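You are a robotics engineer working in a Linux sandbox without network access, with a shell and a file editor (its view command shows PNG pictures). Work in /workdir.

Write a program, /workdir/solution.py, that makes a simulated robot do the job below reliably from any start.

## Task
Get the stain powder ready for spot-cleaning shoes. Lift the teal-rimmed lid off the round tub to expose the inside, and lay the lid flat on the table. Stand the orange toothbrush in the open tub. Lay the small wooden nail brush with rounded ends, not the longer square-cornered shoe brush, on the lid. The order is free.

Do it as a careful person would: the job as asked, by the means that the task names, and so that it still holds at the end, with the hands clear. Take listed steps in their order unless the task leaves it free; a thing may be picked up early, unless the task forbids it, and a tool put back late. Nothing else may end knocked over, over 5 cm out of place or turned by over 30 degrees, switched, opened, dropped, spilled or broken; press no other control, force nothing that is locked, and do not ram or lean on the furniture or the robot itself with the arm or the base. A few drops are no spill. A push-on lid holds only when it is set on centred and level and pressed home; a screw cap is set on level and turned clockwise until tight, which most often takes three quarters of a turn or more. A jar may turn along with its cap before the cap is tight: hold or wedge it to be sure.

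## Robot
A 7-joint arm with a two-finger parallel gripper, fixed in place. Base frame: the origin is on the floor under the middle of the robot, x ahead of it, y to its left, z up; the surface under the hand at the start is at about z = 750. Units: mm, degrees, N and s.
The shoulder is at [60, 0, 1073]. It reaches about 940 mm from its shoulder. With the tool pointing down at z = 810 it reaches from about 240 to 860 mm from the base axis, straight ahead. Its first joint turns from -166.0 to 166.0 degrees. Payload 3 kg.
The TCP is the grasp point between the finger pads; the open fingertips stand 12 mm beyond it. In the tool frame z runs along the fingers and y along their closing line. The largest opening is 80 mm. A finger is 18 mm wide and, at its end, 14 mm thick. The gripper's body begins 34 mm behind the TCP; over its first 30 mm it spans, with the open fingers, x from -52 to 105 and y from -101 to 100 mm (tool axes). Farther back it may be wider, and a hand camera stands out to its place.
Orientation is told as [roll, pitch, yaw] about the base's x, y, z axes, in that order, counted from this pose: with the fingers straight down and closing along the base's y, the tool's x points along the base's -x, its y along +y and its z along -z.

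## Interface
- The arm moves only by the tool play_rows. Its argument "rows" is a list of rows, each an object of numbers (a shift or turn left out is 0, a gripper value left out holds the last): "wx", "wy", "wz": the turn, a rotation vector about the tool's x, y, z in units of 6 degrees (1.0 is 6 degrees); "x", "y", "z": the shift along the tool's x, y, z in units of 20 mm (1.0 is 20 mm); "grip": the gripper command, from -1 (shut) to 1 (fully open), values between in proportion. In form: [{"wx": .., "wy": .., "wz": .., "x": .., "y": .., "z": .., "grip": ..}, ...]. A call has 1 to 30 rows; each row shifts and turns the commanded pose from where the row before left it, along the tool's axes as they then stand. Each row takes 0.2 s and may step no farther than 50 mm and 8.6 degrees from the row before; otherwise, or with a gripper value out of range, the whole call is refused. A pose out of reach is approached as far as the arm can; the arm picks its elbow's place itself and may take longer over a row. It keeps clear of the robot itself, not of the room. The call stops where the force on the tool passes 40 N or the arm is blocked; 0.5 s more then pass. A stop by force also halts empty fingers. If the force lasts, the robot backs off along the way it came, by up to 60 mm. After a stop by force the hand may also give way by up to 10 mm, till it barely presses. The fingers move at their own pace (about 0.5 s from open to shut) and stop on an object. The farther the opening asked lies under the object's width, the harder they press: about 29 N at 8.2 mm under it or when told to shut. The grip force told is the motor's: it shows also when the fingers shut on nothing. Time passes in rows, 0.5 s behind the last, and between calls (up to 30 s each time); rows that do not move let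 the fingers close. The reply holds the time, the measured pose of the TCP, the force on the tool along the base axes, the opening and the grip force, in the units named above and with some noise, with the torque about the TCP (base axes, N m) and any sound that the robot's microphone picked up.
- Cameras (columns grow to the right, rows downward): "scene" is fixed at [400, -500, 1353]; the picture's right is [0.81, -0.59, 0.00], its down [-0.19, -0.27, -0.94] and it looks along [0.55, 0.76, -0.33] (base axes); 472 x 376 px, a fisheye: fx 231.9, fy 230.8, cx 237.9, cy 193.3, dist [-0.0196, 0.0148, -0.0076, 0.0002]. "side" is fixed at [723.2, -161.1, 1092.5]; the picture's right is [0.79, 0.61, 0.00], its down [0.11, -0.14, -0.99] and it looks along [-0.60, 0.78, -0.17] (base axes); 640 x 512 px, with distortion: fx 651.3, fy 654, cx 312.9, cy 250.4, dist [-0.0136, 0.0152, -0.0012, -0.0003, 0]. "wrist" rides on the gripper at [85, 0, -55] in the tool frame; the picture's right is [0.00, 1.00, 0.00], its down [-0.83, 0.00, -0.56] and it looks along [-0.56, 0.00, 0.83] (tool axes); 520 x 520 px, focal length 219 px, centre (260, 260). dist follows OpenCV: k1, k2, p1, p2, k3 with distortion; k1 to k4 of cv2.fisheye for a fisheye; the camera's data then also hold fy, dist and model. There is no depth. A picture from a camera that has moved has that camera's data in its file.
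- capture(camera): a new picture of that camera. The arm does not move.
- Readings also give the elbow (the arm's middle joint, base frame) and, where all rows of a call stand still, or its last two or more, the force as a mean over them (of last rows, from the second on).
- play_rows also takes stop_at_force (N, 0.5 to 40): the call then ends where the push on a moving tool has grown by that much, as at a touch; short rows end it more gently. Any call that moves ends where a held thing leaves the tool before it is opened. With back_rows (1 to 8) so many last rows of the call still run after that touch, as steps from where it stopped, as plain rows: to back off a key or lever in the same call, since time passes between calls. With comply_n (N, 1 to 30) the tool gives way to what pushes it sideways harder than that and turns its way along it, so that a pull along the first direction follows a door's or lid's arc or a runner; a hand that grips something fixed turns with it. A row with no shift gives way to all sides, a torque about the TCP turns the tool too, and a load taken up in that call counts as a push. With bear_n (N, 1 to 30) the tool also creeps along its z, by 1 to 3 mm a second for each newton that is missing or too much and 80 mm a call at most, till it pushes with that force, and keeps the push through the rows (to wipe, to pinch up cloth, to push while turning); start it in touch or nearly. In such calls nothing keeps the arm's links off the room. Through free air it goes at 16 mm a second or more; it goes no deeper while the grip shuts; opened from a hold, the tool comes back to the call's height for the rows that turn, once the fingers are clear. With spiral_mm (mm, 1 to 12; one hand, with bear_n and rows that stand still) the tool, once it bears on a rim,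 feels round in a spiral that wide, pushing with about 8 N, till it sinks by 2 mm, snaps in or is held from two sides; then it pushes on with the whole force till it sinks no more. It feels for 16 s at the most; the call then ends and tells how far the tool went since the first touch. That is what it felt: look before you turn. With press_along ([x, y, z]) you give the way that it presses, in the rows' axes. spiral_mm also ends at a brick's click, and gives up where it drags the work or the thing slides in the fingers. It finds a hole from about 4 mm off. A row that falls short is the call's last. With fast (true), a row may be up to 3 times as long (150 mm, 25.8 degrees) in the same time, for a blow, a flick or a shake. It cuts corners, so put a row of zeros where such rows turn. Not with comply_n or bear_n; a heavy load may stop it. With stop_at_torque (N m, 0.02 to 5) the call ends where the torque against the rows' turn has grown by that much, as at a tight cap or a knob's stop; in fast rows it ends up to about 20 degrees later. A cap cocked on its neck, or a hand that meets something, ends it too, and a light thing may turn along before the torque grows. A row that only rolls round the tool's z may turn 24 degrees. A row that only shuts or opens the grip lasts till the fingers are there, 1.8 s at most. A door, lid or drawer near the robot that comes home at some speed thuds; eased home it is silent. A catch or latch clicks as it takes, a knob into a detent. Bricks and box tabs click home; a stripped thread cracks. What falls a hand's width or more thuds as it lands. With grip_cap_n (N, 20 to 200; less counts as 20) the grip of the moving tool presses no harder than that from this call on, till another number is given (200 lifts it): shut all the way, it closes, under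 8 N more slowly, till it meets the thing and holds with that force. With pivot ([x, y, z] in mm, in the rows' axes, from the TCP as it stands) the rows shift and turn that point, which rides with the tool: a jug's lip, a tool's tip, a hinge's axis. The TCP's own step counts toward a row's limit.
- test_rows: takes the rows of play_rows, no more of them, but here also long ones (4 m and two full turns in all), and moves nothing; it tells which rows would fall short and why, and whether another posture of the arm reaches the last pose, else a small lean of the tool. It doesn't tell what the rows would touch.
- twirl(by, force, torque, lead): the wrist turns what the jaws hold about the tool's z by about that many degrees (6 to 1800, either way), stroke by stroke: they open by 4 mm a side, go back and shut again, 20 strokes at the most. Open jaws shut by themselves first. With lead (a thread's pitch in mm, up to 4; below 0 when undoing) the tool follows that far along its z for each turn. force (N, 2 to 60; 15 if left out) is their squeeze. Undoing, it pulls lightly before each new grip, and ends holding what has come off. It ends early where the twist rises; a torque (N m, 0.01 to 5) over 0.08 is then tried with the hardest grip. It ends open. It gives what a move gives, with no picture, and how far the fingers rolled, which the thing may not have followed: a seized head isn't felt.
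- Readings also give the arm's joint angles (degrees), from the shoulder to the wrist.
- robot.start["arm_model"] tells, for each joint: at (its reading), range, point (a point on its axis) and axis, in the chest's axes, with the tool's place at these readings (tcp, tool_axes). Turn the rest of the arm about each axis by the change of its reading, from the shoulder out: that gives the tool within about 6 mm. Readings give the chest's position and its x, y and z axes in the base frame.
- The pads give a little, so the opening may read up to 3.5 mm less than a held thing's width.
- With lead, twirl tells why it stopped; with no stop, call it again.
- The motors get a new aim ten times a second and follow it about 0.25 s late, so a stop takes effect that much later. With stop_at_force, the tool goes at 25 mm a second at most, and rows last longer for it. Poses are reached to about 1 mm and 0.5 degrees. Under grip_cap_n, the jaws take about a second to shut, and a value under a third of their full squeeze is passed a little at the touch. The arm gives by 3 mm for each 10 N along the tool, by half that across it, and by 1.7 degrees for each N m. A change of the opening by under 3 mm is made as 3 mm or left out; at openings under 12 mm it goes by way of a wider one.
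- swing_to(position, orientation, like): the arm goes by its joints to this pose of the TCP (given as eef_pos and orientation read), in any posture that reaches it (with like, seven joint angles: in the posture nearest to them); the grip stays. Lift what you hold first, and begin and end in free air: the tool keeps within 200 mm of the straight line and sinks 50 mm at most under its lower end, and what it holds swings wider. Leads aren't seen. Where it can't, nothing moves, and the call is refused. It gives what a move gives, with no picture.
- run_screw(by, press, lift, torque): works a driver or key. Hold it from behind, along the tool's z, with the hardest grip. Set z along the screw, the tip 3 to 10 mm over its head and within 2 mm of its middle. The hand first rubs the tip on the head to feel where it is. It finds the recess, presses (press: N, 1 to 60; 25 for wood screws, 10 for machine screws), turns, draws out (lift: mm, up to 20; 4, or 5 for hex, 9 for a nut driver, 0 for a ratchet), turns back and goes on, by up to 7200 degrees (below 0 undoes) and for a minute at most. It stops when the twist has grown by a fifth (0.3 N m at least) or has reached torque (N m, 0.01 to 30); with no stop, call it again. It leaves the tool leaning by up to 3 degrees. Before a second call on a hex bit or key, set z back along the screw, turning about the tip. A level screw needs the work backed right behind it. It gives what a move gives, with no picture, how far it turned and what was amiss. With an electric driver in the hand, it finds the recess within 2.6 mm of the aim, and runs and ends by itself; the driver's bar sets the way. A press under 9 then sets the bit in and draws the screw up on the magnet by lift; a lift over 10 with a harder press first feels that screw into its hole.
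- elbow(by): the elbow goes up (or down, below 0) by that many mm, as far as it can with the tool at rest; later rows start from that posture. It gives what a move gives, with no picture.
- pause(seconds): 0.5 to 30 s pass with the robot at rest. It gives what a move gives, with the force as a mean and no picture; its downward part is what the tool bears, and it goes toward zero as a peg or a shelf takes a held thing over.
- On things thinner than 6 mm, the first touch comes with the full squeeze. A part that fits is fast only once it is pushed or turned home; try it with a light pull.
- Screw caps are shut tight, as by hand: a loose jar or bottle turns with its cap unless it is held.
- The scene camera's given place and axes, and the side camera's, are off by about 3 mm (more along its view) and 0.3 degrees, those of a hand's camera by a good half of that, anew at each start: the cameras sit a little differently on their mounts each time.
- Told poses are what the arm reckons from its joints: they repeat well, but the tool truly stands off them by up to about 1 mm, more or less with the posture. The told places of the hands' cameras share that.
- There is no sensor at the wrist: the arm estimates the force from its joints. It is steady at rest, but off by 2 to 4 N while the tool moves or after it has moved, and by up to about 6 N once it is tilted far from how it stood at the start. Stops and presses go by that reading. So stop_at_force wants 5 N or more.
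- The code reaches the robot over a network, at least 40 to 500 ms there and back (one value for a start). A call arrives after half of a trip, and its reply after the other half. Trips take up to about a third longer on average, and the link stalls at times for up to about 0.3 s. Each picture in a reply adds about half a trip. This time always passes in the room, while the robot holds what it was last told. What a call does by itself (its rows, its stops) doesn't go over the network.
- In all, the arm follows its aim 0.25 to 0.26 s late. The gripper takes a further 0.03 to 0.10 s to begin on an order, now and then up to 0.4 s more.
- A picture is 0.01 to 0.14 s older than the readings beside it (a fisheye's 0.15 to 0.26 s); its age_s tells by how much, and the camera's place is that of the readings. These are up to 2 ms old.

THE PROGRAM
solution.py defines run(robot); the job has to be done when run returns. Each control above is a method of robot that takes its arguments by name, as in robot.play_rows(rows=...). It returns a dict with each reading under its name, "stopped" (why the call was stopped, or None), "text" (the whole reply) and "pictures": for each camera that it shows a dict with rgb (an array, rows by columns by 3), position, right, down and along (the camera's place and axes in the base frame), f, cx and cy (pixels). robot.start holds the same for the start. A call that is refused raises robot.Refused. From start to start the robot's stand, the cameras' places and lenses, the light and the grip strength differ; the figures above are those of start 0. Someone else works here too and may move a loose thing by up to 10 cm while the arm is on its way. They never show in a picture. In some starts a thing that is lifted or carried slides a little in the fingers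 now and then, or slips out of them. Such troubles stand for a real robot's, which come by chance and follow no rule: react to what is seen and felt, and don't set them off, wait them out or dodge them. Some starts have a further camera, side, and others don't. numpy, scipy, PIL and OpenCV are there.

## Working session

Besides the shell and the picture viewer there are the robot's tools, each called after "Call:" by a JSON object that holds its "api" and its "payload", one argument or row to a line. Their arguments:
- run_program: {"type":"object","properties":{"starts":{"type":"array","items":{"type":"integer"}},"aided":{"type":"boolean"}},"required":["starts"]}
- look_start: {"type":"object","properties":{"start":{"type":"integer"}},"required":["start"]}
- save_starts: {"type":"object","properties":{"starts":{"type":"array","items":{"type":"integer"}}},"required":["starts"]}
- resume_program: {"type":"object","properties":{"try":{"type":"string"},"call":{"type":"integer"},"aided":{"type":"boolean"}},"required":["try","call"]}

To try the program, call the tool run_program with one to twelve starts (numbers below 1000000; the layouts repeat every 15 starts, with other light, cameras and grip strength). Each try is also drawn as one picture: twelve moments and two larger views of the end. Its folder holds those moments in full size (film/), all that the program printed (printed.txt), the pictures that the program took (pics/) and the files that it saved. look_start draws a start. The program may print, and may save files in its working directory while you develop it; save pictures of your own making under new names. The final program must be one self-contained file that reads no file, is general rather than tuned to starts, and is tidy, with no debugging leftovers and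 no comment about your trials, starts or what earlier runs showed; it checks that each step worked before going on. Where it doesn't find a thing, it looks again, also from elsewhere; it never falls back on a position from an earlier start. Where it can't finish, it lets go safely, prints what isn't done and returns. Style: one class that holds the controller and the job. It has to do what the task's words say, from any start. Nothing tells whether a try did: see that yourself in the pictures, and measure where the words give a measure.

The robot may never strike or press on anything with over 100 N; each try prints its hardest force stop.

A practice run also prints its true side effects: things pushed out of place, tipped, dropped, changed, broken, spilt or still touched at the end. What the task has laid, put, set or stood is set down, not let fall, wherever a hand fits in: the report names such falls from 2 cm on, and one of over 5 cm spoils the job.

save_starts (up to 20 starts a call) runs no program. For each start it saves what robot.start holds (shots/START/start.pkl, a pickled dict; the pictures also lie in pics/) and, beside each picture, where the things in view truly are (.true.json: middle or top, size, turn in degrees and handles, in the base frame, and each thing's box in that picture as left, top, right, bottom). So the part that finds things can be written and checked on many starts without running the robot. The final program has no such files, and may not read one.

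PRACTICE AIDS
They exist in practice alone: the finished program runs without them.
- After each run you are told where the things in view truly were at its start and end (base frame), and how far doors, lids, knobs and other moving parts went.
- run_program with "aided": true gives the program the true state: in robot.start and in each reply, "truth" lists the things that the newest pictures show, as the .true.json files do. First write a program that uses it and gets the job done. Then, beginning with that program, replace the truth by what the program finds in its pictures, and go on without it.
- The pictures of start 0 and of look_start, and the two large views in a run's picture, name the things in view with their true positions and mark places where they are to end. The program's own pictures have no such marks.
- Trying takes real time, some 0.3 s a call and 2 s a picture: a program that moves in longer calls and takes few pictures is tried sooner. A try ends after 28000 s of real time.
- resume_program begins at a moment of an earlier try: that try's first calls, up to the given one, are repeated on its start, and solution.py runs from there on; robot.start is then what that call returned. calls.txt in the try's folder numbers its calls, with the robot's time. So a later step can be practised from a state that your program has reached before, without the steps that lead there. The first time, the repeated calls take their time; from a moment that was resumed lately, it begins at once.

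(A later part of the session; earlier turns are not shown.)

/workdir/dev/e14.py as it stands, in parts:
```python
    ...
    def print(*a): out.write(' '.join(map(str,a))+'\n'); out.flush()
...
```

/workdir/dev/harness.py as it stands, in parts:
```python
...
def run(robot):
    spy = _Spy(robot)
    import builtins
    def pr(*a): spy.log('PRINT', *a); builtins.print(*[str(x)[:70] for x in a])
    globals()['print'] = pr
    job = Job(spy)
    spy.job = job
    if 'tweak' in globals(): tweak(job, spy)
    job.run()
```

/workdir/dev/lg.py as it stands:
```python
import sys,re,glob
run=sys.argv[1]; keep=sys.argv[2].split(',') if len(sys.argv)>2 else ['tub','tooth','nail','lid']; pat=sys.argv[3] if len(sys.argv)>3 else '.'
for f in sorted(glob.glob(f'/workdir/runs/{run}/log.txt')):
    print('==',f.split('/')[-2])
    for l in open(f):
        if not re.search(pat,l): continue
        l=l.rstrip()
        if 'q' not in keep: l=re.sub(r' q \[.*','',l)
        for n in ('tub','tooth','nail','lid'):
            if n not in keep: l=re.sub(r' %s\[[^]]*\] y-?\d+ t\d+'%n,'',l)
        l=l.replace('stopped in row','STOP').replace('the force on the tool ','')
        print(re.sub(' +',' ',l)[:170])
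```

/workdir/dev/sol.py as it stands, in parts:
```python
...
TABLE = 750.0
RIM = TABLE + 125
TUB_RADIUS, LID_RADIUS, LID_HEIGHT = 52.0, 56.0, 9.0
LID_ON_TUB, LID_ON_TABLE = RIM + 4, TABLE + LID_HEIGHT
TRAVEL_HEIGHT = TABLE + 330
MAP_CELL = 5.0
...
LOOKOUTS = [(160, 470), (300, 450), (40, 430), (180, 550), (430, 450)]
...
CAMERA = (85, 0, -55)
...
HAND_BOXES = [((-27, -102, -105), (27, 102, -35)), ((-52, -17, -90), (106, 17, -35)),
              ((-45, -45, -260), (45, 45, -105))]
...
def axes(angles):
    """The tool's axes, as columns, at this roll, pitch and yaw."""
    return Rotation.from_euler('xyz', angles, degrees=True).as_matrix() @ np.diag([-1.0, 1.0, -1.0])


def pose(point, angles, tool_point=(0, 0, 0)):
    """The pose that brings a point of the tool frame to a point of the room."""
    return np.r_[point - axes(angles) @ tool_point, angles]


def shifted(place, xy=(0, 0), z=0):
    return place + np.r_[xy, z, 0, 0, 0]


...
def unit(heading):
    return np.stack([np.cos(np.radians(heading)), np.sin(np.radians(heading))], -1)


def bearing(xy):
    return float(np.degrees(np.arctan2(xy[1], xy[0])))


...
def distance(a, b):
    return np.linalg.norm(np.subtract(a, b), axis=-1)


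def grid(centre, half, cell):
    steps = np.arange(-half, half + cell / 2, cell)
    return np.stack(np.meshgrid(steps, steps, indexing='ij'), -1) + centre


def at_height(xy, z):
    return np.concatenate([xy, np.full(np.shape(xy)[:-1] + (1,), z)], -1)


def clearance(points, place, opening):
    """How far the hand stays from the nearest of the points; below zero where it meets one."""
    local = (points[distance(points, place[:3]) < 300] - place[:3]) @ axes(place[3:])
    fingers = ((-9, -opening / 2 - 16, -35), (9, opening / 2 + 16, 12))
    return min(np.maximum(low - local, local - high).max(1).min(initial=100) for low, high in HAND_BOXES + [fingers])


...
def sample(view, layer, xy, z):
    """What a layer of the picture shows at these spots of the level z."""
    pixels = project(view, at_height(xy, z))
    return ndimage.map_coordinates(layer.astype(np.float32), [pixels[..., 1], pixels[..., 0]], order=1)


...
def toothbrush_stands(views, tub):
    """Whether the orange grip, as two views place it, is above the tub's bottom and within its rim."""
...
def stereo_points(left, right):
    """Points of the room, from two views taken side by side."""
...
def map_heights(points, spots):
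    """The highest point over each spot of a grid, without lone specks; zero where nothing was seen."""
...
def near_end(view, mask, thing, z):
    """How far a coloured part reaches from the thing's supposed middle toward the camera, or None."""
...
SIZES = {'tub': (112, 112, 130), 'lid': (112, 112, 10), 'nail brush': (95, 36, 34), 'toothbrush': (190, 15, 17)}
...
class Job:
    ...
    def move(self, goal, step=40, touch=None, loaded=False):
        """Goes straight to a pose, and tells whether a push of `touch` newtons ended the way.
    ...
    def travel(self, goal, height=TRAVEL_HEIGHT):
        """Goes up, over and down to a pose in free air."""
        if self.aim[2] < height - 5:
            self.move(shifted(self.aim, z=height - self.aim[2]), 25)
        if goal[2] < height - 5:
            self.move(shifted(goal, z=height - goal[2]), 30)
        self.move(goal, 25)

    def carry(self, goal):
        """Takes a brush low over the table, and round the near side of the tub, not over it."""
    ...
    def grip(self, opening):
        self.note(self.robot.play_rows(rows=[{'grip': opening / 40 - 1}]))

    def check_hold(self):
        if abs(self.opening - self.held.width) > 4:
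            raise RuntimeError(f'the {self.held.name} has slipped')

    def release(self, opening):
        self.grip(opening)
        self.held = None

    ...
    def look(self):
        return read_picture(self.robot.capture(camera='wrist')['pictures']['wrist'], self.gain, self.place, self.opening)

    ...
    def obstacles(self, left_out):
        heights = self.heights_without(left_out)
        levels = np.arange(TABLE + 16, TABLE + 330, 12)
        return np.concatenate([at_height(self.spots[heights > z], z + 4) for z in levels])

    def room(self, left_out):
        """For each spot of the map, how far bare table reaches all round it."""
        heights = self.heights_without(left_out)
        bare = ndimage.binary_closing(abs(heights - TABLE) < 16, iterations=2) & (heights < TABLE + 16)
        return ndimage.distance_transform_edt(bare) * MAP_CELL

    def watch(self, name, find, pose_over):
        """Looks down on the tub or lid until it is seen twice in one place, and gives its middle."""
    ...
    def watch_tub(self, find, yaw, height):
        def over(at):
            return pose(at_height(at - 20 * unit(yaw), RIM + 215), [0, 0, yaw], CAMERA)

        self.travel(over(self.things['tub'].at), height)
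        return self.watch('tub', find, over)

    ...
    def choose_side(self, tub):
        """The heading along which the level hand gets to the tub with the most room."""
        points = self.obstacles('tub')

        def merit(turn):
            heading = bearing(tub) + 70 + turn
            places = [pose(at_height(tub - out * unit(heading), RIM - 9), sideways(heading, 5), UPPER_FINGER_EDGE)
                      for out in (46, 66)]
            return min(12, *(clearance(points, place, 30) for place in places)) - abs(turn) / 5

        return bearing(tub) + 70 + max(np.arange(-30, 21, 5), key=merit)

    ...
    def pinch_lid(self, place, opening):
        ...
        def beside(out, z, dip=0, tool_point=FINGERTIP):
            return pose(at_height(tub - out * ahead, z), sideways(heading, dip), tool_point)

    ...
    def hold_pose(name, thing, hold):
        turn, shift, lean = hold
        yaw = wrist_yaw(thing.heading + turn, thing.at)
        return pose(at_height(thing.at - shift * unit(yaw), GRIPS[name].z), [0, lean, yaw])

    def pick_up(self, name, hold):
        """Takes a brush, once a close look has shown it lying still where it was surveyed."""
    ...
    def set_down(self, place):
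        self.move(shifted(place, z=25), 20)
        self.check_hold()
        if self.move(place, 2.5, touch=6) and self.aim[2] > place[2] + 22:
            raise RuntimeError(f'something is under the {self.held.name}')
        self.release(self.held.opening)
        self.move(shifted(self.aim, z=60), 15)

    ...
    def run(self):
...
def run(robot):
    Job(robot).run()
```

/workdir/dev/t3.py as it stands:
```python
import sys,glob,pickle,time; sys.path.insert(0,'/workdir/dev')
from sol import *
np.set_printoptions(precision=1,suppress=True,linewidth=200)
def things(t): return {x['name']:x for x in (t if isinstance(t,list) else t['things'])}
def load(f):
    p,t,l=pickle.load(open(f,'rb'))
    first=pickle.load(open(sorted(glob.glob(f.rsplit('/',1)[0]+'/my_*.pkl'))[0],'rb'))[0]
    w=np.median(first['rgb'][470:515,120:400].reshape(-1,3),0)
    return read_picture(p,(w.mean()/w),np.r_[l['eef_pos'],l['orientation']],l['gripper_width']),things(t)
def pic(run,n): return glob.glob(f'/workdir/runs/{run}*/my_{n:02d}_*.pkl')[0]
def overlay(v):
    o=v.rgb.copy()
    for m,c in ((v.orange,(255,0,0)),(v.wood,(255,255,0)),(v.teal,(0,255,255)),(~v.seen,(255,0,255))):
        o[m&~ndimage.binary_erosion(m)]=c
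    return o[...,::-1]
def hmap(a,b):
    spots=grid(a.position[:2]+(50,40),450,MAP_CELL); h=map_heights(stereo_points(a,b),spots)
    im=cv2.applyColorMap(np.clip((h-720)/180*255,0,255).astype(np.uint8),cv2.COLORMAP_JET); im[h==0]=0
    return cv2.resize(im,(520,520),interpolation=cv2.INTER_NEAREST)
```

```bash
cd /workdir; python dev/lg.py 033_start3 nail,lid 'PRINT|stopped|heard|watch.*PIC' | head -32; python dev/lg.py 033_start15 tub 'PIC|stand_t' | uniq -f5 | head -30; python dev/lg.py 033_start2 tub,lid,nail 'PRINT|survey.*PIC' | head -20
```

```text
== 033_start3
10 watch:468 PIC my_03_watch nail[360,580,767] y0 t0 lid[180,570,874] y0 t0
18 pry_lid:519 29.2 [238,546,860,90,0,67] w 12.2 nail[360,580,767] y0 t0 lid[178,571,880] y1 t7 ['heard: pop']
60 lay_nail_b:677 97.1 [360,578,866,0,0,0] w 0.0 nail[363,571,767] y29 t1 HELD[-2,-7,99] lid[100,431,755] y1 t0 STOP 3: the held thing left the tool; the commande 
PRINT Trouble: STOP 3: the held thing left the tool; the commanded pose is now the measured one
82 lay_nail_b:677 129.5 [291,485,865,0,0,31] w 0.0 nail[313,515,767] y32 t0 HELD[-34,14,98] lid[100,431,755] y1 t0 STOP 6: the held thing left the tool; the commande ['he
PRINT Trouble: STOP 6: the held thing left the tool; the commanded pose is now the measured one
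106 watch:468 PIC my_22_watch nail[100,430,857] y31 t0 lid[100,431,755] y1 t0
108 watch:468 PIC my_23_watch nail[100,430,926] y31 t0 lid[100,431,755] y1 t0
110 watch:468 PIC my_24_watch nail[100,430,996] y31 t0 lid[100,431,755] y1 t0
112 watch:468 PIC my_25_watch nail[100,430,996] y31 t0 lid[100,431,755] y1 t0
114 watch:468 PIC my_26_watch nail[100,430,996] y31 t0 lid[100,431,755] y1 t0
PRINT Trouble: the lid is no longer where it was
PRINT Trouble: the nail brush is no longer where it was
156 watch:468 PIC my_37_watch nail[100,429,857] y31 t0 lid[100,431,755] y1 t0
158 watch:468 PIC my_38_watch nail[101,429,927] y31 t0 lid[100,431,755] y1 t0
160 watch:468 PIC my_39_watch nail[101,428,997] y31 t0 lid[100,431,755] y1 t0
162 watch:468 PIC my_40_watch nail[101,428,997] y31 t0 lid[100,431,755] y1 t0
164 watch:468 PIC my_41_watch nail[101,428,997] y31 t0 lid[100,431,755] y1 t0
PRINT Trouble: the lid is no longer where it was
193 watch:468 PIC my_48_watch nail[99,431,858] y30 t0 lid[100,431,755] y1 t0
195 watch:468 PIC my_49_watch nail[99,431,928] y30 t0 lid[100,431,755] y1 t0
197 watch:468 PIC my_50_watch nail[99,431,998] y31 t0 lid[100,431,755] y1 t0
199 watch:468 PIC my_51_watch nail[99,431,998] y31 t0 lid[100,431,755] y1 t0
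201 watch:468 PIC my_52_watch nail[99,431,998] y31 t0 lid[100,431,755] y1 t0
PRINT Trouble: the lid is no longer where it was
230 watch:468 PIC my_59_watch nail[99,431,858] y32 t0 lid[100,431,755] y1 t0
232 watch:468 PIC my_60_watch nail[100,431,927] y32 t0 lid[100,431,755] y1 t0
234 watch:468 PIC my_61_watch nail[99,431,997] y32 t0 lid[100,431,755] y1 t0
236 watch:468 PIC my_62_watch nail[100,431,997] y32 t0 lid[100,431,755] y1 t0
238 watch:468 PIC my_63_watch nail[100,431,997] y32 t0 lid[100,431,755] y1 t0
PRINT Trouble: the lid is no longer where it was
== 033_start15
4 survey:418 PIC my_00_survey tub[180,570,813] y0 t0
76 watch:468 PIC my_14_watch tub[164,564,813] y-7 t0
125 stand_toot:718 213.9 [147,577,1060,1,78,-31] w 13.4 tub[164,564,813] y-7 t0 HELD[-69,-1,5] 
126 stand_toot:720 PIC my_28_stand_toothbrush tub[164,564,813] y-7 t0
127 stand_toot:721 218.1 [146,577,990,1,78,-31] w 13.4 tub[164,564,813] y-7 t0 HELD[-69,0,5] 
128 stand_toot:722 220.1 [132,586,940,1,78,-31] w 13.4 tub[164,564,813] y-7 t0 HELD[-69,-1,4] 
129 stand_toot:723 223.0 [131,586,916,1,78,-31] w 13.4 tub[164,564,813] y-7 t0 HELD[-68,-1,5] STOP 10: changed by as much 
130 stand_toot:724 224.1 [132,586,918,1,78,-31] w 13.4 tub[164,564,813] y-7 t0 HELD[-69,-1,4] 
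131 stand_toot:725 225.3 [132,586,918,1,78,-31] w 19.5 tub[164,564,813] y-7 t0 HELD[-70,-1,8] 
132 stand_toot:726 226.6 [132,586,918,1,78,-31] w 59.5 tub[164,564,813] y-7 t0 HELD[-70,-1,8] 
133 stand_toot:727 228.8 [169,562,962,1,78,-31] w 59.5 tub[164,564,813] y-7 t0 
137 survey:418 PIC my_29_survey tub[164,564,813] y-7 t0
== 033_start2
4 survey:418 PIC my_00_survey tub[130,570,813] y0 t0 nail[310,580,767] y0 t0 lid[130,570,874] y0 t0
6 survey:418 PIC my_01_survey tub[130,570,813] y0 t0 nail[310,580,767] y0 t0 lid[130,570,874] y0 t0
8 survey:418 PIC my_02_survey tub[130,570,813] y0 t0 nail[310,580,767] y0 t0 lid[130,570,874] y0 t0
44 survey:418 PIC my_04_survey tub[122,574,813] y1 t0 nail[310,580,767] y0 t0 lid[25,449,755] y0 t0
46 survey:418 PIC my_05_survey tub[122,574,813] y1 t0 nail[310,580,767] y0 t0 lid[25,449,755] y0 t0
48 survey:418 PIC my_06_survey tub[122,574,813] y1 t0 nail[310,580,767] y0 t0 lid[25,449,755] y0 t0
71 survey:418 PIC my_11_survey tub[122,574,813] y1 t0 nail[24,450,776] y12 t0 lid[25,449,755] y0 t0
73 survey:418 PIC my_12_survey tub[122,574,813] y1 t0 nail[24,450,776] y12 t0 lid[25,449,755] y0 t0
75 survey:418 PIC my_13_survey tub[122,574,813] y1 t0 nail[24,450,776] y12 t0 lid[25,449,755] y0 t0
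PRINT Trouble: the nail brush is not in sight
79 survey:418 PIC my_14_survey tub[122,574,813] y1 t0 nail[24,450,776] y12 t0 lid[25,449,755] y0 t0
81 survey:418 PIC my_15_survey tub[122,574,813] y1 t0 nail[24,450,776] y12 t0 lid[25,449,755] y0 t0
83 survey:418 PIC my_16_survey tub[122,574,813] y1 t0 nail[24,450,776] y12 t0 lid[25,449,755] y0 t0
PRINT Trouble: the tub is not in sight
87 survey:418 PIC my_17_survey tub[122,574,813] y1 t0 nail[24,450,776] y12 t0 lid[25,449,755] y0 t0
89 survey:418 PIC my_18_survey tub[122,574,813] y1 t0 nail[24,450,776] y12 t0 lid[25,449,755] y0 t0
91 survey:418 PIC my_19_survey tub[122,574,813] y1 t0 nail[24,450,776] y12 t0 lid[25,449,755] y0 t0
PRINT Trouble: the toothbrush is not held as planned
113 survey:418 PIC my_23_survey tub[122,574,813] y1 t0 nail[24,450,776] y12 t0 lid[25,449,755] y0 t0
```

```bash
cd /workdir; python dev/lg.py 033_start2 tooth '^(9[0-9]|10[0-8]) ' | cut -c1-120;  python dev/lg.py 033_start15 tub,nail '^(4[0-9]|5[0-9]|6[0-9]|7[0-6]) ' | grep -v survey | cut -c1-140; cat > /tmp/a.py <<'E'
import sys; sys.path.insert(0,'/workdir/dev')
from t3 import *
L=lambda r,n: load(pic(r,n))[0]
ims=[overlay(L('033_start3',22)),overlay(L('033_start3',24)),overlay(L('033_start2',12)),overlay(L('033_start2',15)),overlay(L('033_start2',22)),overlay(L('033_start2',47))]
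cv2.imwrite('/tmp/m.png',np.vstack([np.hstack(ims[:3]),np.hstack(ims[3:])]))
E
python /tmp/a.py
```

```text
== 033_start2
90 survey:417 124.9 [117,471,1155,0,8,0] w 79.9 tooth[330,450,758] y0 t0 
91 survey:418 PIC my_19_survey tooth[330,450,758] y0 t0
92 pick_up:626 127.3 [117,470,1155,0,8,0] w 40.0 tooth[330,450,758] y0 t0 
93 pick_up:627 129.2 [256,448,1081,0,0,0] w 40.0 tooth[330,450,758] y0 t0 
94 pick_up:627 131.8 [256,449,831,0,0,0] w 40.0 tooth[330,450,758] y0 t0 
95 pick_up:629 PIC my_20_pick_up tooth[330,450,758] y0 t0
96 pick_up:635 132.9 [259,452,831,0,0,-1] w 40.0 tooth[330,450,758] y0 t0 
97 pick_up:629 PIC my_21_pick_up tooth[330,450,758] y0 t0
98 pick_up:635 134.0 [259,449,830,0,0,0] w 40.0 tooth[330,450,758] y0 t0 
99 pick_up:637 137.2 [259,450,768,0,0,0] w 40.0 tooth[268,463,758] y1 t0 
100 pick_up:638 139.2 [259,450,762,0,0,0] w 40.0 tooth[268,463,758] y1 t0 STOP 7: changed by as much a 
101 pick_up:641 140.3 [259,449,762,0,0,0] w 11.8 tooth[268,449,758] y1 t13 
102 pick_up:646 PIC my_22_pick_up tooth[268,449,758] y1 t13
103 pick_up:647 141.7 [259,449,792,0,0,0] w 11.9 tooth[268,449,788] y1 t14 HELD[-9,0,4] 
104 recover:397 143.6 [258,448,922,0,0,0] w 11.9 tooth[267,448,919] y1 t14 HELD[-9,0,3] 
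105 recover:397 144.4 [258,448,922,0,0,0] w 11.9 tooth[267,448,919] y1 t14 HELD[-9,0,4] 
106 recover:397 146.1 [259,449,803,0,0,0] w 11.8 tooth[268,449,799] y1 t14 HELD[-9,0,4] 
107 recover:398 149.3 [259,448,763,0,0,0] w 11.9 tooth[268,449,759] y1 t14 HELD[-9,0,4] 
108 recover:399 150.3 [259,448,763,0,0,0] w 39.9 tooth[268,451,758] y1 t0 HELD[-9,2,5] 
== 033_start15
40 lay_lid:596 69.1 [120,423,784,22,0,67] w 79.8 tub[177,571,813] y0 t0 nail[360,580,767] y0 t0 
49 pick_up:626 83.6 [237,510,1154,0,8,0] w 59.8 tub[177,571,813] y0 t0 nail[360,580,767] y0 t0 
50 pick_up:627 85.7 [361,580,1080,0,0,1] w 59.8 tub[177,571,813] y0 t0 nail[360,580,767] y0 t0 
51 pick_up:627 88.5 [362,580,843,0,0,1] w 59.8 tub[177,571,813] y0 t0 nail[324,599,767] y2 t0 
52 pick_up:629 PIC my_07_pick_up tub[177,571,813] y0 t0 nail[281,621,767] y3 t0
53 recover:402 91.0 [362,580,878,0,0,1] w 59.8 tub[177,571,813] y0 t0 nail[275,624,767] y3 t0 
62 pick_up:626 104.5 [236,510,1153,0,8,0] w 59.8 tub[177,571,813] y0 t0 nail[275,624,767] y3 t0 
63 pick_up:627 110.2 [310,623,1079,0,0,179] w 59.8 tub[177,571,813] y0 t0 nail[275,624,767] y3 t0 
64 pick_up:627 113.0 [311,624,843,0,0,179] w 59.8 tub[177,571,813] y0 t0 nail[275,624,767] y3 t0 
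65 pick_up:629 PIC my_11_pick_up tub[177,571,813] y0 t0 nail[275,624,767] y3 t0
66 pick_up:635 114.8 [307,625,842,0,0,-178] w 59.8 tub[177,571,813] y0 t0 nail[275,624,767] y3 t0 
67 pick_up:629 PIC my_12_pick_up tub[177,571,813] y0 t0 nail[275,624,767] y3 t0
68 pick_up:635 116.4 [307,624,842,0,0,-178] w 59.8 tub[177,571,813] y0 t0 nail[275,624,767] y3 t0 
69 pick_up:640 120.2 [307,625,773,0,0,-178] w 59.8 tub[177,571,813] y0 t0 nail[275,624,767] y3 t0 
70 pick_up:641 122.1 [306,625,774,0,0,-178] w 35.5 tub[177,571,813] y0 t0 nail[275,623,767] y2 t0 
71 pick_up:646 PIC my_13_pick_up tub[177,571,813] y0 t0 nail[275,623,767] y2 t0
72 pick_up:647 124.0 [307,625,804,0,0,-178] w 35.5 tub[177,571,813] y0 t0 nail[275,623,797] y2 t0 HELD[-32,1,7] 
73 lay_nail_b:677 125.5 [307,624,863,0,0,-178] w 35.5 tub[177,571,813] y0 t0 nail[275,623,857] y2 t0 HELD[-32,0,6] 
74 lay_nail_b:677 127.8 [279,459,865,0,0,-176] w 35.5 tub[164,564,813] y-7 t0 nail[248,456,858] y4 t0 HELD[-31,1,7] 
75 lay_nail_b:677 130.3 [102,446,865,0,0,-175] w 35.5 tub[164,564,813] y-7 t0 nail[71,442,859] y6 t0 HELD[-31,1,6] 
76 watch:468 PIC my_14_watch tub[164,564,813] y-7 t0 nail[71,442,859] y6 t0
```

View /tmp/m.png

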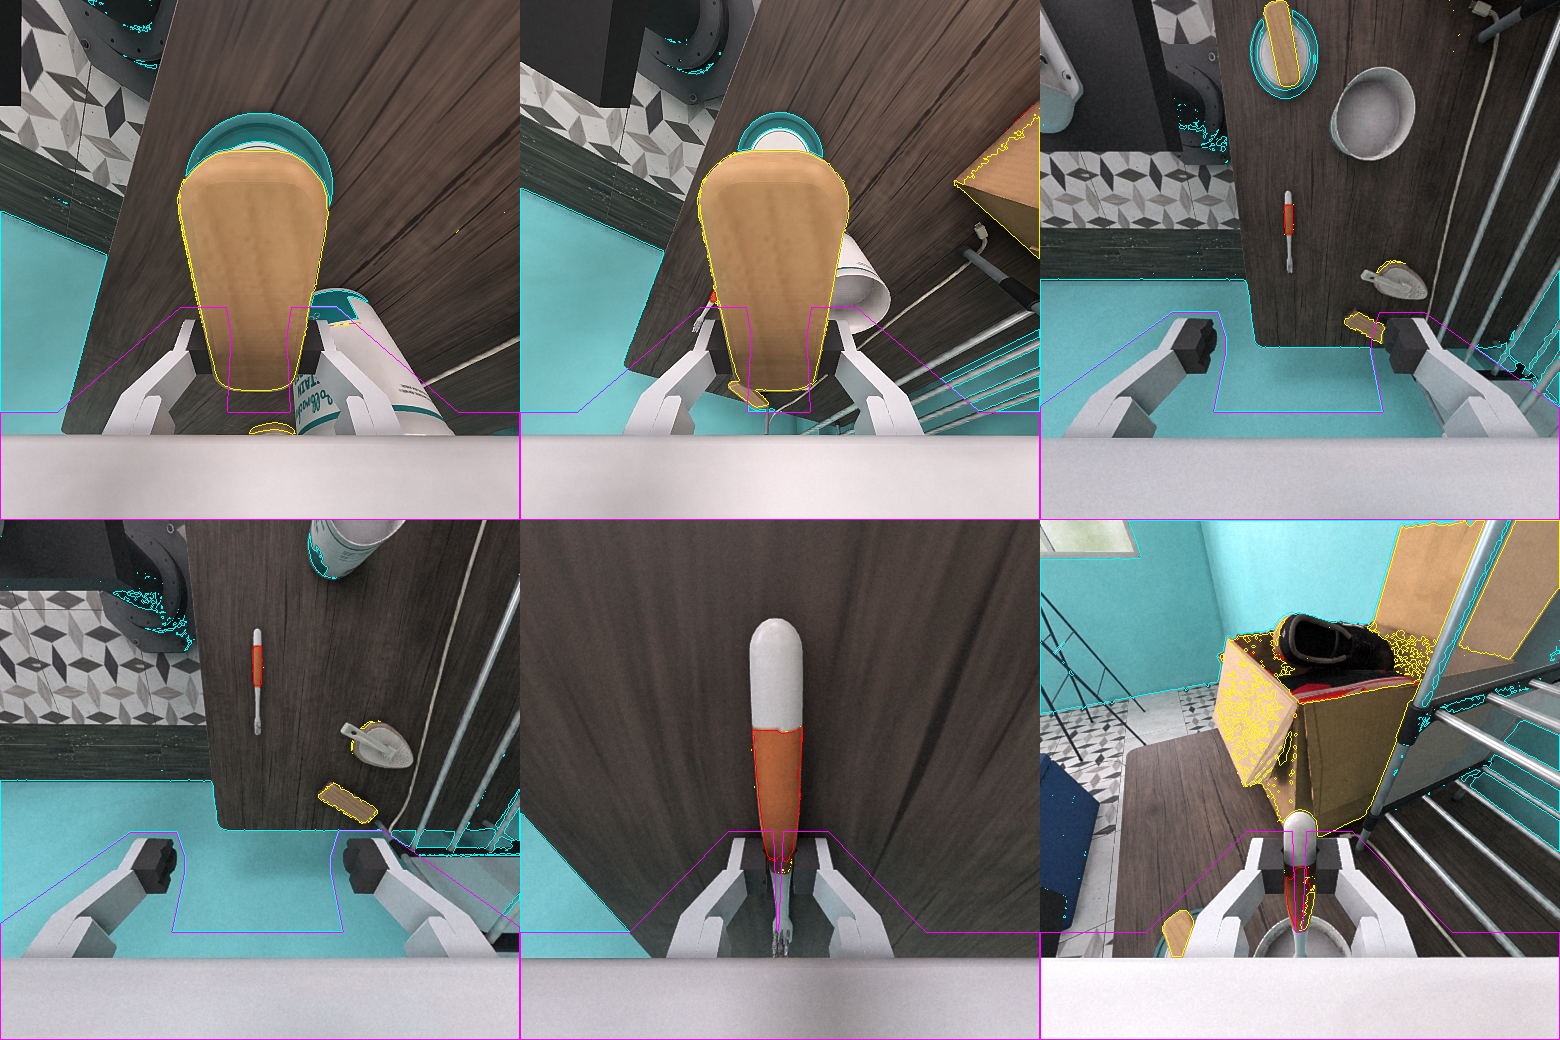

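```bash
cd /workdir; cat > dev/edit.py <<'E'
class Ed:
    def __init__(s,f='/workdir/dev/sol.py'): s.f=f; s.s=open(f).read()
    def rep(s,a,b,n=1):
        assert s.s.count(a)==n,(s.s.count(a),a); s.s=s.s.replace(a,b)
    def between(s,a,b,new):
        i=s.s.index(a); j=s.s.index(b,i); s.s=s.s[:i]+new+s.s[j:]
    def save(s): open(s.f,'w').write(s.s)
E
cat > /tmp/ed.py <<'E'
import sys; sys.path.insert(0,'/workdir/dev')
from edit import Ed
e=Ed(); rep,between=e.rep,e.between
rep("TRIES = 7","TRIES = 10")
rep("[(160, 470), (300, 450), (40, 430), (180, 550), (430, 450)]","[(160, 470), (230, 530), (140, 380), (300, 440), (30, 450), (420, 470)]")
between("def clearance(","# Pictures",'''def clearance(points, place, opening, load=()):
    """How far the hand and the boxes of its load stay from the points; below zero where they meet one."""
    local = (points[distance(points, place[:3]) < 300] - place[:3]) @ axes(place[3:])
    fingers = ((-9, -opening / 2 - 16, -35), (9, opening / 2 + 16, 12))
    return min(np.maximum(low - local, local - high).max(1).min(initial=100)
               for low, high in (*HAND_BOXES, fingers, *load))


''')
rep('''def find_open_tub(view):''','''def lid_lies_at(view, at):
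    """Whether the part of the lid's edge that a held brush leaves in sight is at this spot."""
    inner, outer = (at + (LID_RADIUS + out) * unit(np.arange(0, 360, 4.0)) for out in (-9, 9))
    free = view.seen & ~ndimage.binary_dilation(view.wood, iterations=4)
    shown = sample(view, free, inner, LID_ON_TABLE) > 0.99
    edge = sample(view, view.teal, inner, LID_ON_TABLE) > sample(view, view.teal, outer, LID_ON_TABLE)
    return shown.sum() >= 10 and edge[shown].mean() > 0.4


def find_open_tub(view):''')
between("    def carry(self","    def grip(self",'''    def carry(self, goal, shift):
        """Takes a brush as low as it can go, and round the near side of the tub rather than over it."""
        path, tub = [self.aim, goal], self.things['tub'].at
        start, way = self.aim[:2], (goal - self.aim)[:2]
        share = (tub - start) @ way / max(way @ way, 1)
        near_side = unit(bearing(way) + 90) * -np.sign(unit(bearing(way) + 90) @ tub)
        if 0 < share < 1 and abs((start - tub) @ near_side) < 130:
            path.insert(1, np.r_[tub + 145 * near_side, (self.aim + share * (goal - self.aim))[2:]])
        points, half = self.obstacles(self.held.name), SIZES[self.held.name][0] / 2
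        load = [((-shift - half, -20, -10), (-shift + half, 20, 45))]
        places = np.concatenate([np.linspace(a, b, 10) for a, b in zip(path, path[1:])])
        height = next((z for z in (TABLE + 115, RIM + 70) if all(
            clearance(points, shifted(place, z=z - place[2]), 40, load) > 15 for place in places)), TRAVEL_HEIGHT)
        for place in path[1:-1]:
            self.travel(shifted(place, z=height - place[2]), height)
        self.travel(goal, height)

''')
rep('''        for side in (-45, 5, 40):
            spot = np.add(LOOKOUTS[self.lookout % len(LOOKOUTS)], (0, side))
            self.travel(pose(at_height(spot, TABLE + 470), [0, 8, 0], CAMERA))''','''        for side, pitch in ((-45, 8), (5, 8), (40, 8), (0, 30)):
            spot = np.add(LOOKOUTS[self.lookout % len(LOOKOUTS)], (0, side))
            self.travel(pose(at_height(spot, TABLE + 470), [0, pitch, 0], CAMERA))''')
rep("for view in views[1:])","for view in views[1:3])")
rep("for view in views[::-1])), None)","for view in views[2::-1] + views[3:])), None)")
rep("toothbrush_stands(views, tub)}","toothbrush_stands(views[:3], tub)}")
rep('''            if name != left_out:
                heights[gap < 2] = np.maximum(heights[gap < 2], TABLE + max(SIZES[name][2], 17))
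''','''            top = SIZES[name][2] + (70 if name == 'tub' and 'toothbrush' in self.done else 0)
            if name != left_out:
                heights[gap < 2] = np.maximum(heights[gap < 2], TABLE + max(top, 17))
''')
between("    def watch(self","    # The lid\n",'''    def watch_tub(self, find, yaw, height):
        """Looks down on the tub until it is seen twice in one place, and gives its middle."""
        at, rise = self.things['tub'].at, 215
        for _ in range(5):
            self.travel(pose(at_height(at - 20 * unit(yaw), RIM + rise), [0, 0, yaw], CAMERA), height)
            tub = find(self.look())
            if tub and distance(tub.at, at) < 8:
                return tub.at
            at, rise = (tub.at, rise) if tub else (at, min(rise + 60, 335))
            height = 0
        raise RuntimeError('the tub is no longer where it was')

''')
rep("z=TABLE + 12, opening=40","z=TABLE + 14, opening=40")
rep("GRIPS[name].z), [0, lean, yaw])","GRIPS[name].z + abs(lean) / 8), [0, lean, yaw])")
between("        if name == 'toothbrush':\n            self.feel_way","        self.grip(0)\n        self.held =",'''        if self.move(place, 4, touch=8):
            if self.aim[2] > place[2] + 4:
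                raise RuntimeError(f'something is in the way at the {name}')
            self.move(shifted(self.aim, z=1.5))
''')
between("        points = self.obstacles(name)\n\n        def over","    def shift_toothbrush",'''        thing, view = self.pick_up(name, hold)
        end = near_end(view, view.wood, thing, TABLE + 34)
        if end is None or abs(end - 52) > 15:
            raise RuntimeError('the nail brush is not held as planned')
        points = self.obstacles(name)
        places = [shifted(self.hold_pose(name, SimpleNamespace(at=lid.at, heading=heading), (0, *hold[1:])), z=LID_HEIGHT)
                  for heading in bearing(lid.at) + np.arange(-75, 166, 15)]
        place = max(places, key=lambda option: min(clearance(points, option, 60), 25) - abs(option[5] - self.aim[5]) / 30)
        self.carry(shifted(place, z=80), hold[1])
        if not lid_lies_at(self.look(), lid.at):
            raise RuntimeError('the lid is no longer where it was')
        self.set_down(shifted(place, z=-7))

''')
rep('''        self.carry(shifted(place, z=60))
        self.set_down(shifted(place, z=self.held.origin[2] + 1 - place[2]))''','''        self.carry(shifted(place, z=60), hold[1])
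        self.set_down(place)''')
rep("head = (-162 + end - 95, 0, 6.5)","head = (end - 259, 0, 6.5)")
rep("if end is None or abs(end - 95) > 10:","if end is None or abs(end - 97) > 11:")
rep("""        self.check_hold()
        self.look()
""","""        self.check_hold()
""")
rep("self.move(shifted(origin, z=1), 3, touch=6)","self.move(origin, 3, touch=6)")
e.save()
E
python /tmp/ed.py; cat dev/sol.py dev/harness.py > solution.py; cat > /tmp/a.py <<'E'
import sys; sys.path.insert(0,'/workdir/dev')
from t3 import *
for f in sorted(glob.glob('runs/024*/my_*nover*.pkl'))+[pic('033_start3',22),pic('033_start3',37),pic('033_start15',14)]:
    v,T=load(f); c=np.array(T['lid']['centre'][:2]); print(f[5:20],[[int(lid_lies_at(v,c+r*unit(a))) for a in range(0,360,45)] for r in (0,6,20,40)])
ims=[]
for r,n in (('033_start2',0),('033_start3',0),('033_start11',4)):
    v=[load(pic(r,n+k))[0] for k in range(3)]
    spots=grid(v[1].position[:2]+(120,0),450,MAP_CELL); a,b=(map_heights(stereo_points(v[0],x),spots) for x in v[1:]); h=np.minimum(b,ndimage.grey_dilation(a,3)+8)
    im=cv2.applyColorMap(np.clip((h-720)/180*255,0,255).astype(np.uint8),cv2.COLORMAP_JET); im[h<10]=0
    ims.append(cv2.resize(im,(450,450),interpolation=cv2.INTER_NEAREST))
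cv2.imwrite('/tmp/m.png',np.hstack(ims))
E
python /tmp/a.py
```

```text
024_start10/my_ [[1, 1, 1, 1, 1, 1, 1, 1], [1, 1, 1, 1, 1, 1, 1, 1], [1, 0, 0, 0, 1, 0, 0, 0], [1, 0, 0, 0, 0, 0, 0, 0]]
024_start11/my_ [[1, 1, 1, 1, 1, 1, 1, 1], [1, 1, 1, 1, 1, 1, 1, 1], [0, 0, 0, 0, 0, 0, 0, 0], [0, 0, 0, 0, 0, 0, 0, 0]]
024_start13/my_ [[1, 1, 1, 1, 1, 1, 1, 1], [1, 1, 1, 1, 1, 1, 1, 1], [1, 0, 0, 0, 1, 0, 0, 0], [1, 0, 0, 0, 0, 0, 0, 0]]
024_start14/my_ [[1, 1, 1, 1, 1, 1, 1, 1], [1, 1, 1, 1, 1, 1, 1, 1], [0, 0, 0, 0, 1, 0, 0, 0], [0, 0, 0, 0, 0, 0, 0, 0]]
024_start15/my_ [[1, 1, 1, 1, 1, 1, 1, 1], [1, 1, 1, 1, 1, 1, 1, 1], [1, 0, 0, 0, 0, 0, 0, 0], [1, 0, 0, 0, 0, 0, 0, 0]]
024_start8/my_1 [[1, 1, 1, 1, 1, 1, 1, 1], [1, 1, 1, 1, 1, 1, 1, 1], [0, 0, 0, 0, 1, 0, 0, 0], [0, 0, 0, 0, 0, 0, 0, 0]]
024_start9/my_1 [[1, 1, 1, 1, 1, 1, 1, 1], [1, 1, 1, 1, 1, 1, 1, 1], [1, 0, 0, 0, 0, 0, 0, 0], [1, 0, 0, 0, 0, 0, 0, 0]]
dir/runs/033_st [[1, 1, 1, 1, 1, 1, 1, 1], [1, 1, 1, 1, 1, 1, 1, 1], [0, 0, 0, 0, 0, 0, 0, 1], [0, 0, 0, 0, 0, 0, 0, 0]]
dir/runs/033_st [[1, 1, 1, 1, 1, 1, 1, 1], [1, 1, 1, 1, 1, 1, 1, 1], [0, 0, 0, 0, 0, 0, 0, 0], [0, 0, 0, 0, 0, 0, 0, 0]]
dir/runs/033_st [[1, 1, 1, 1, 1, 1, 1, 1], [1, 1, 1, 1, 1, 1, 1, 1], [0, 0, 0, 0, 0, 0, 0, 0], [0, 0, 0, 0, 0, 0, 0, 0]]
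```

View /tmp/m.png

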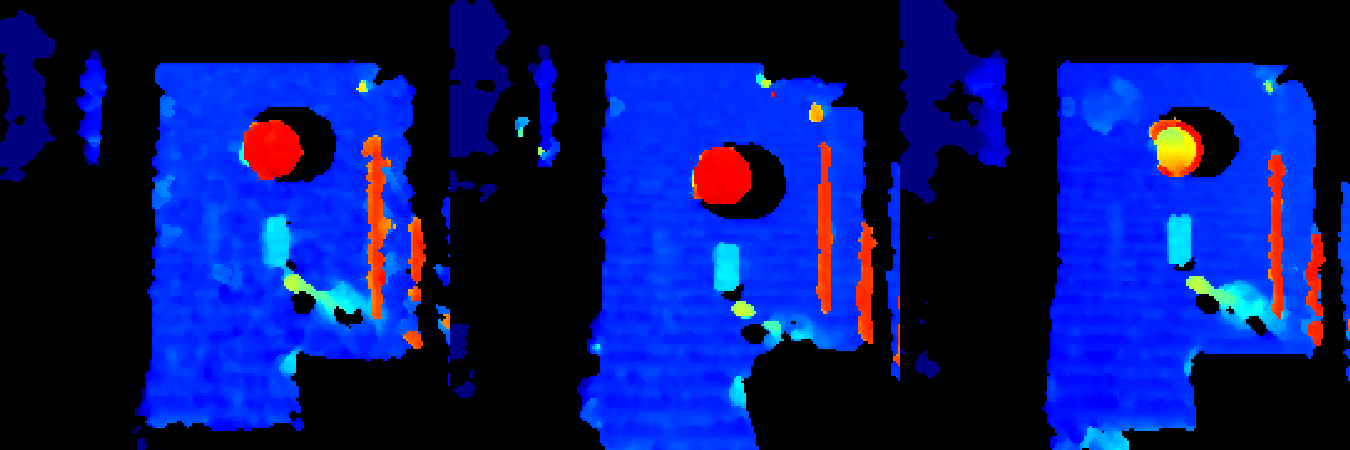

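```bash
cd /workdir; cat > /tmp/ed.py <<'E'
import sys; sys.path.insert(0,'/workdir/dev')
from edit import Ed
e=Ed(); rep,between=e.rep,e.between
rep("edge[shown].mean() > 0.4","edge[shown].mean() > 0.5")
rep("levels = np.arange(TABLE + 16, TABLE + 330, 12)","levels = np.arange(TABLE + 20, TABLE + 330, 12)")
rep("self.spots[heights > z], z + 4)","self.spots[heights > z], z)")
rep("TABLE + max(top, 17))","TABLE + max(top, 21))")
rep("abs(heights - TABLE) < 16, iterations=2) & (heights < TABLE + 16)","abs(heights - TABLE) < 20, iterations=2) & (heights < TABLE + 20)")
e.save()
h=Ed('/workdir/dev/harness.py'); h.rep("    job.run()\n","    try: job.run()\n    except StopIteration: pass\n"); h.save()
E
python /tmp/ed.py; cat > /tmp/tw.py <<'E'
def tweak(job, spy):
    def stop(): raise StopIteration
    job.lay_nail_brush = stop
    job.choose_side = lambda tub: bearing(tub) + 70 - 35
E
cat dev/sol.py dev/harness.py /tmp/tw.py > solution.py; for s in 0 1 2 3 4 5 6 7 8; do python - <<E
import json,glob
t=json.load(open(glob.glob('/workdir/shots/$s/pics/*scene*.true.json')[0]))
t=t if isinstance(t,list) else t['things']
print($s,[x['centre'] for x in t if x['name']=='lid'],end='; ')
E
done
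```

```text
0 [[180.0, 570.0, 874.0]]; 1 [[180.0, 520.0, 874.0]]; 2 [[130.0, 570.0, 874.0]]; 3 [[180.0, 570.0, 874.0]]; 4 [[180.0, 520.0, 874.0]]; 5 [[130.0, 570.0, 874.0]]; 6 [[180.0, 570.0, 874.0]]; 7 [[180.0, 520.0, 874.0]]; 8 [[130.0, 570.0, 874.0]]; 
```

Call:
{"api": "run_program", "payload": {
  "starts": [0,1,2],
  "aided": true
}}

```text
start 0: the program ran to its end; ended at 71 s after 52 calls; force stops 0; side effects: none; picture: runs/034_start0/film.png
truly, at the start (base frame, mm): stain powder tub middle [180.0, 570.0, 813.0], turned 0.0 degrees; toothbrush middle [380.0, 450.0, 758.0], turned 0.0 degrees; nail brush middle [360.0, 580.0, 767.0], turned 0.0 degrees; lid middle [180.0, 570.0, 874.0], turned 0.0 degrees
truly, at the end (base frame, mm): stain powder tub middle [177.0, 575.0, 813.0], turned 2.0 degrees; toothbrush middle [380.0, 450.0, 758.0], turned 0.0 degrees; nail brush middle [360.0, 580.0, 767.0], turned 0.0 degrees; lid middle [71.0, 446.0, 755.0], turned 3.0 degrees
truly, parts that move: scrubber handle turns from 0 (shut) to 80 (open) degrees: 14.9 at the start, 14.9 to 14.9 on the way, 14.9 at the end; right box flap turns from -255 (shut) to 0 (open) degrees: 0.1 at the start, 0.1 to 0.1 on the way, 0.1 at the end; front box flap turns from -245 (shut) to 0 (open) degrees: 0.1 at the start, 0.1 to 0.1 on the way, 0.1 at the end

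start 1: the program ran to its end; ended at 87 s after 52 calls; force stops 0; side effects: none; picture: runs/034_start1/film.png
truly, at the start (base frame, mm): stain powder tub middle [180.0, 520.0, 813.0], turned 0.0 degrees; toothbrush middle [380.0, 400.0, 758.0], turned 0.0 degrees; nail brush middle [360.0, 530.0, 767.0], turned 0.0 degrees; lid middle [180.0, 520.0, 874.0], turned 0.0 degrees; front box flap middle [-185.0, 580.0, 954.0], turned to 0.1 degrees (shut -245.0, open 0.0); tan sandal middle [-73.0, 759.0, 971.0], turned 71.0 degrees; right box flap middle [4.0, 794.0, 955.0], turned to 0.1 degrees (shut -255.0, open 0.0); navy deck shoe middle [-113.0, 730.0, 870.0], turned 87.0 degrees
truly, at the end (base frame, mm): stain powder tub middle [179.0, 524.0, 813.0], turned 3.0 degrees; toothbrush middle [380.0, 400.0, 758.0], turned 0.0 degrees; nail brush middle [360.0, 530.0, 767.0], turned 0.0 degrees; lid middle [75.0, 400.0, 755.0], turned 3.0 degrees; right box flap middle [4.0, 794.0, 955.0], turned to 0.1 degrees (shut -255.0, open 0.0); shoe rack middle [381.0, 846.0, 1148.0], turned 0.0 degrees; black trainer middle [303.0, 874.0, 1282.0], turned 0.0 degrees; scrubber handle middle [471.0, 611.0, 803.0], turned to 14.9 degrees (shut 0.0, open 80.0); front box flap middle [-185.0, 580.0, 954.0], turned to 0.1 degrees (shut -245.0, open 0.0); tan sandal middle [-73.0, 759.0, 971.0], turned 71.0 degrees
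truly, parts that move: front box flap turns from -245 (shut) to 0 (open) degrees: 0.1 at the start, 0.1 to 0.1 on the way, 0.1 at the end; right box flap turns from -255 (shut) to 0 (open) degrees: 0.1 at the start, 0.1 to 0.1 on the way, 0.1 at the end; scrubber handle turns from 0 (shut) to 80 (open) degrees: 14.9 at the start, 14.9 to 14.9 on the way, 14.9 at the end

start 2: the program ran to its end; ended at 70 s after 52 calls; force stops 0; side effects: none; picture: runs/034_start2/film.png
truly, at the start (base frame, mm): stain powder tub middle [130.0, 570.0, 813.0], turned 0.0 degrees; toothbrush middle [330.0, 450.0, 758.0], turned 0.0 degrees; nail brush middle [310.0, 580.0, 767.0], turned 0.0 degrees; lid middle [130.0, 570.0, 874.0], turned 0.0 degrees; front box flap middle [-235.0, 630.0, 954.0], turned to 0.1 degrees (shut -245.0, open 0.0)
truly, at the end (base frame, mm): stain powder tub middle [127.0, 577.0, 813.0], turned 2.0 degrees; toothbrush middle [330.0, 450.0, 758.0], turned 0.0 degrees; nail brush middle [310.0, 580.0, 767.0], turned 0.0 degrees; lid middle [40.0, 447.0, 755.0], turned 3.0 degrees; scrubber handle middle [421.0, 661.0, 803.0], turned to 14.9 degrees (shut 0.0, open 80.0)
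truly, parts that move: front box flap turns from -245 (shut) to 0 (open) degrees: 0.1 at the start, 0.1 to 0.1 on the way, 0.1 at the end; scrubber handle turns from 0 (shut) to 80 (open) degrees: 14.9 at the start, 14.9 to 14.9 on the way, 14.9 at the end; right box flap turns from -255 (shut) to 0 (open) degrees: 0.1 at the start, 0.1 to 0.1 on the way, 0.1 at the end
```

```bash
cd /workdir; python dev/lg.py '034_start1' q,lid 'take_off|pry|lay_lid' | cut -c1-130; python dev/lg.py '033_start3' q 'pry_lid:5..|lay_lid' | cut -c1-130 | sed -n '2p;3p;8p;9p;12p;14p;15p'
```

```text
== 034_start1
13 take_off_l:567 17.7 [245,517,1036,0,0,0] w 0.0 lid[180,520,874] y0 t0 q [54,2,15,120,0,57,71]
14 take_off_l:568 19.3 [210,413,1025,0,0,16] w 0.0 lid[180,520,874] y0 t0 q [58,-15,11,142,4,52,51]
15 take_off_l:569 22.5 [210,413,976,85,0,16] w 0.0 lid[180,520,874] y0 t0 q [87,-7,-37,162,119,68,-71]
16 take_off_l:571 24.4 [202,441,893,85,0,16] w 0.0 lid[180,520,874] y0 t0 q [90,16,-34,156,130,85,-76]
17 take_off_l:572 26.8 [202,442,853,85,0,16] w 0.0 lid[180,520,874] y0 t0 q [87,26,-31,153,132,92,-78]
18 pry_lid:525 29.1 [197,460,853,85,0,16] w 0.0 lid[179,522,874] y0 t0 q [89,26,-30,152,135,90,-77]
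19 pry_lid:526 30.9 [196,462,859,90,0,16] w 0.0 lid[179,523,875] y1 t1 q [87,28,-29,151,136,97,-78]
20 pry_lid:529 32.2 [196,462,860,90,0,16] w 12.0 lid[179,523,880] y2 t7 ['heard: pop'] q [87,28,-29,151,136,97,-78]
21 pry_lid:530 33.4 [196,462,860,90,0,16] w 0.0 lid[179,523,876] y1 t2 q [87,28,-29,151,136,97,-78]
22 pry_lid:531 35.1 [201,446,860,90,0,16] w 0.0 lid[179,523,875] y1 t0 q [86,28,-30,153,134,98,-79]
23 take_off_l:574 36.6 [204,434,881,90,0,16] w 0.0 lid[179,523,875] y1 t0 q [86,23,-32,156,130,96,-79]
27 take_off_l:579 43.3 [196,463,889,90,0,16] w 8.6 lid[180,524,885] y1 t3 HELD[-1,-4,64] q [88,22,-31,153,134,93,-77]
28 take_off_l:579 45.1 [201,446,889,90,0,16] w 8.6 lid[184,508,886] y1 t3 HELD[-1,-3,64] q [87,21,-32,155,132,94,-78]
29 take_off_l:579 46.4 [201,447,882,90,0,16] w 8.6 lid[184,508,880] y1 t1 HELD[-1,-2,64] q [87,23,-31,154,132,96,-78]
33 take_off_l:582 52.7 [197,460,903,90,0,16] w 8.6 lid[184,508,901] y1 t1 HELD[-1,-2,50] q [87,18,-31,154,133,91,-77]
34 lay_lid:598 57.6 [90,344,904,90,0,16] w 8.6 lid[78,393,901] y1 t3 HELD[-2,-3,51] q [-37,49,70,172,113,49,-116]
35 lay_lid:599 59.7 [68,420,863,44,0,16] w 8.6 lid[59,452,826] y6 t49 HELD[0,-2,50] q [7,16,74,149,164,14,-103]
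36 lay_lid:603 61.8 [73,404,849,44,0,16] w 8.6 lid[64,436,811] y6 t49 HELD[0,-3,50] q [14,12,68,152,156,18,-92]
37 lay_lid:603 63.7 [77,390,841,44,0,16] w 8.6 lid[68,423,803] y6 t49 HELD[0,-2,51] q [13,11,68,155,155,20,-92]
38 lay_lid:603 65.3 [80,379,832,44,0,16] w 8.6 lid[71,412,794] y6 t48 HELD[0,-2,51] q [13,12,66,157,155,23,-93]
39 lay_lid:604 66.8 [80,379,832,44,0,16] w 79.6 lid[75,401,781] y3 t30 HELD[-1,-19,52] q [14,12,66,157,155,23,-93]
40 lay_lid:606 69.5 [83,372,799,44,0,16] w 79.6 lid[75,400,764] y3 t10 q [22,20,53,156,158,26,-105]
41 lay_lid:606 71.1 [82,374,785,22,0,16] w 79.6 lid[75,400,755] y3 t0 q [61,20,24,142,162,1,-95]
42 lay_lid:606 73.6 [89,348,784,22,0,16] w 79.6 lid[75,400,755] y3 t0 q [69,16,17,148,151,5,-81]
16 pry_lid:515 26.1 [238,545,852,85,0,67] w 0.0 q [32,48,21,104,62,82,-57]
17 pry_lid:516 27.9 [236,546,859,90,0,67] w 0.0 q [31,50,22,103,63,86,-57]
33 lay_lid:589 53.5 [82,439,863,44,0,67] w 8.7 HELD[1,-2,51] q [43,9,32,146,69,41,-52]
34 lay_lid:593 55.5 [96,432,848,44,0,67] w 8.7 HELD[1,-2,51] q [42,12,31,146,68,40,-54]
37 lay_lid:594 60.3 [121,423,831,44,0,67] w 80.2 HELD[0,-17,53] q [40,15,29,146,66,40,-57]
39 lay_lid:596 64.6 [124,421,785,22,0,67] w 80.2 q [54,19,24,147,53,16,-40]
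40 lay_lid:596 67.0 [150,409,784,22,0,67] w 80.2 q [52,19,23,147,52,18,-43]
```

```bash
cd /workdir; sed -i 's/np.arange(-30, 21, 5), key=merit/np.arange(-20, 21, 5), key=merit/' dev/sol.py; cat > /tmp/tw.py <<'E'
def tweak(job, spy):
    def stop(): raise StopIteration
    job.lay_nail_brush = stop
    orig = job.pry_lid
    fwd = [44, 38, 30][int(spy.start['eef_pos'][0]) % 3]
    def pry(beside):
        orig(beside)
        job.move(beside(80, RIM + 6), 12); job.pinch_lid(beside(51, RIM + 6), 36)
        job.move(beside(51, RIM + 22), 4); job.move(beside(fwd, RIM + 22), 4); job.release(20); job.move(beside(80, RIM + 22), 12)
    job.pry_lid = pry
E
cat dev/sol.py dev/harness.py /tmp/tw.py > solution.py
```

```text
(no output)
```

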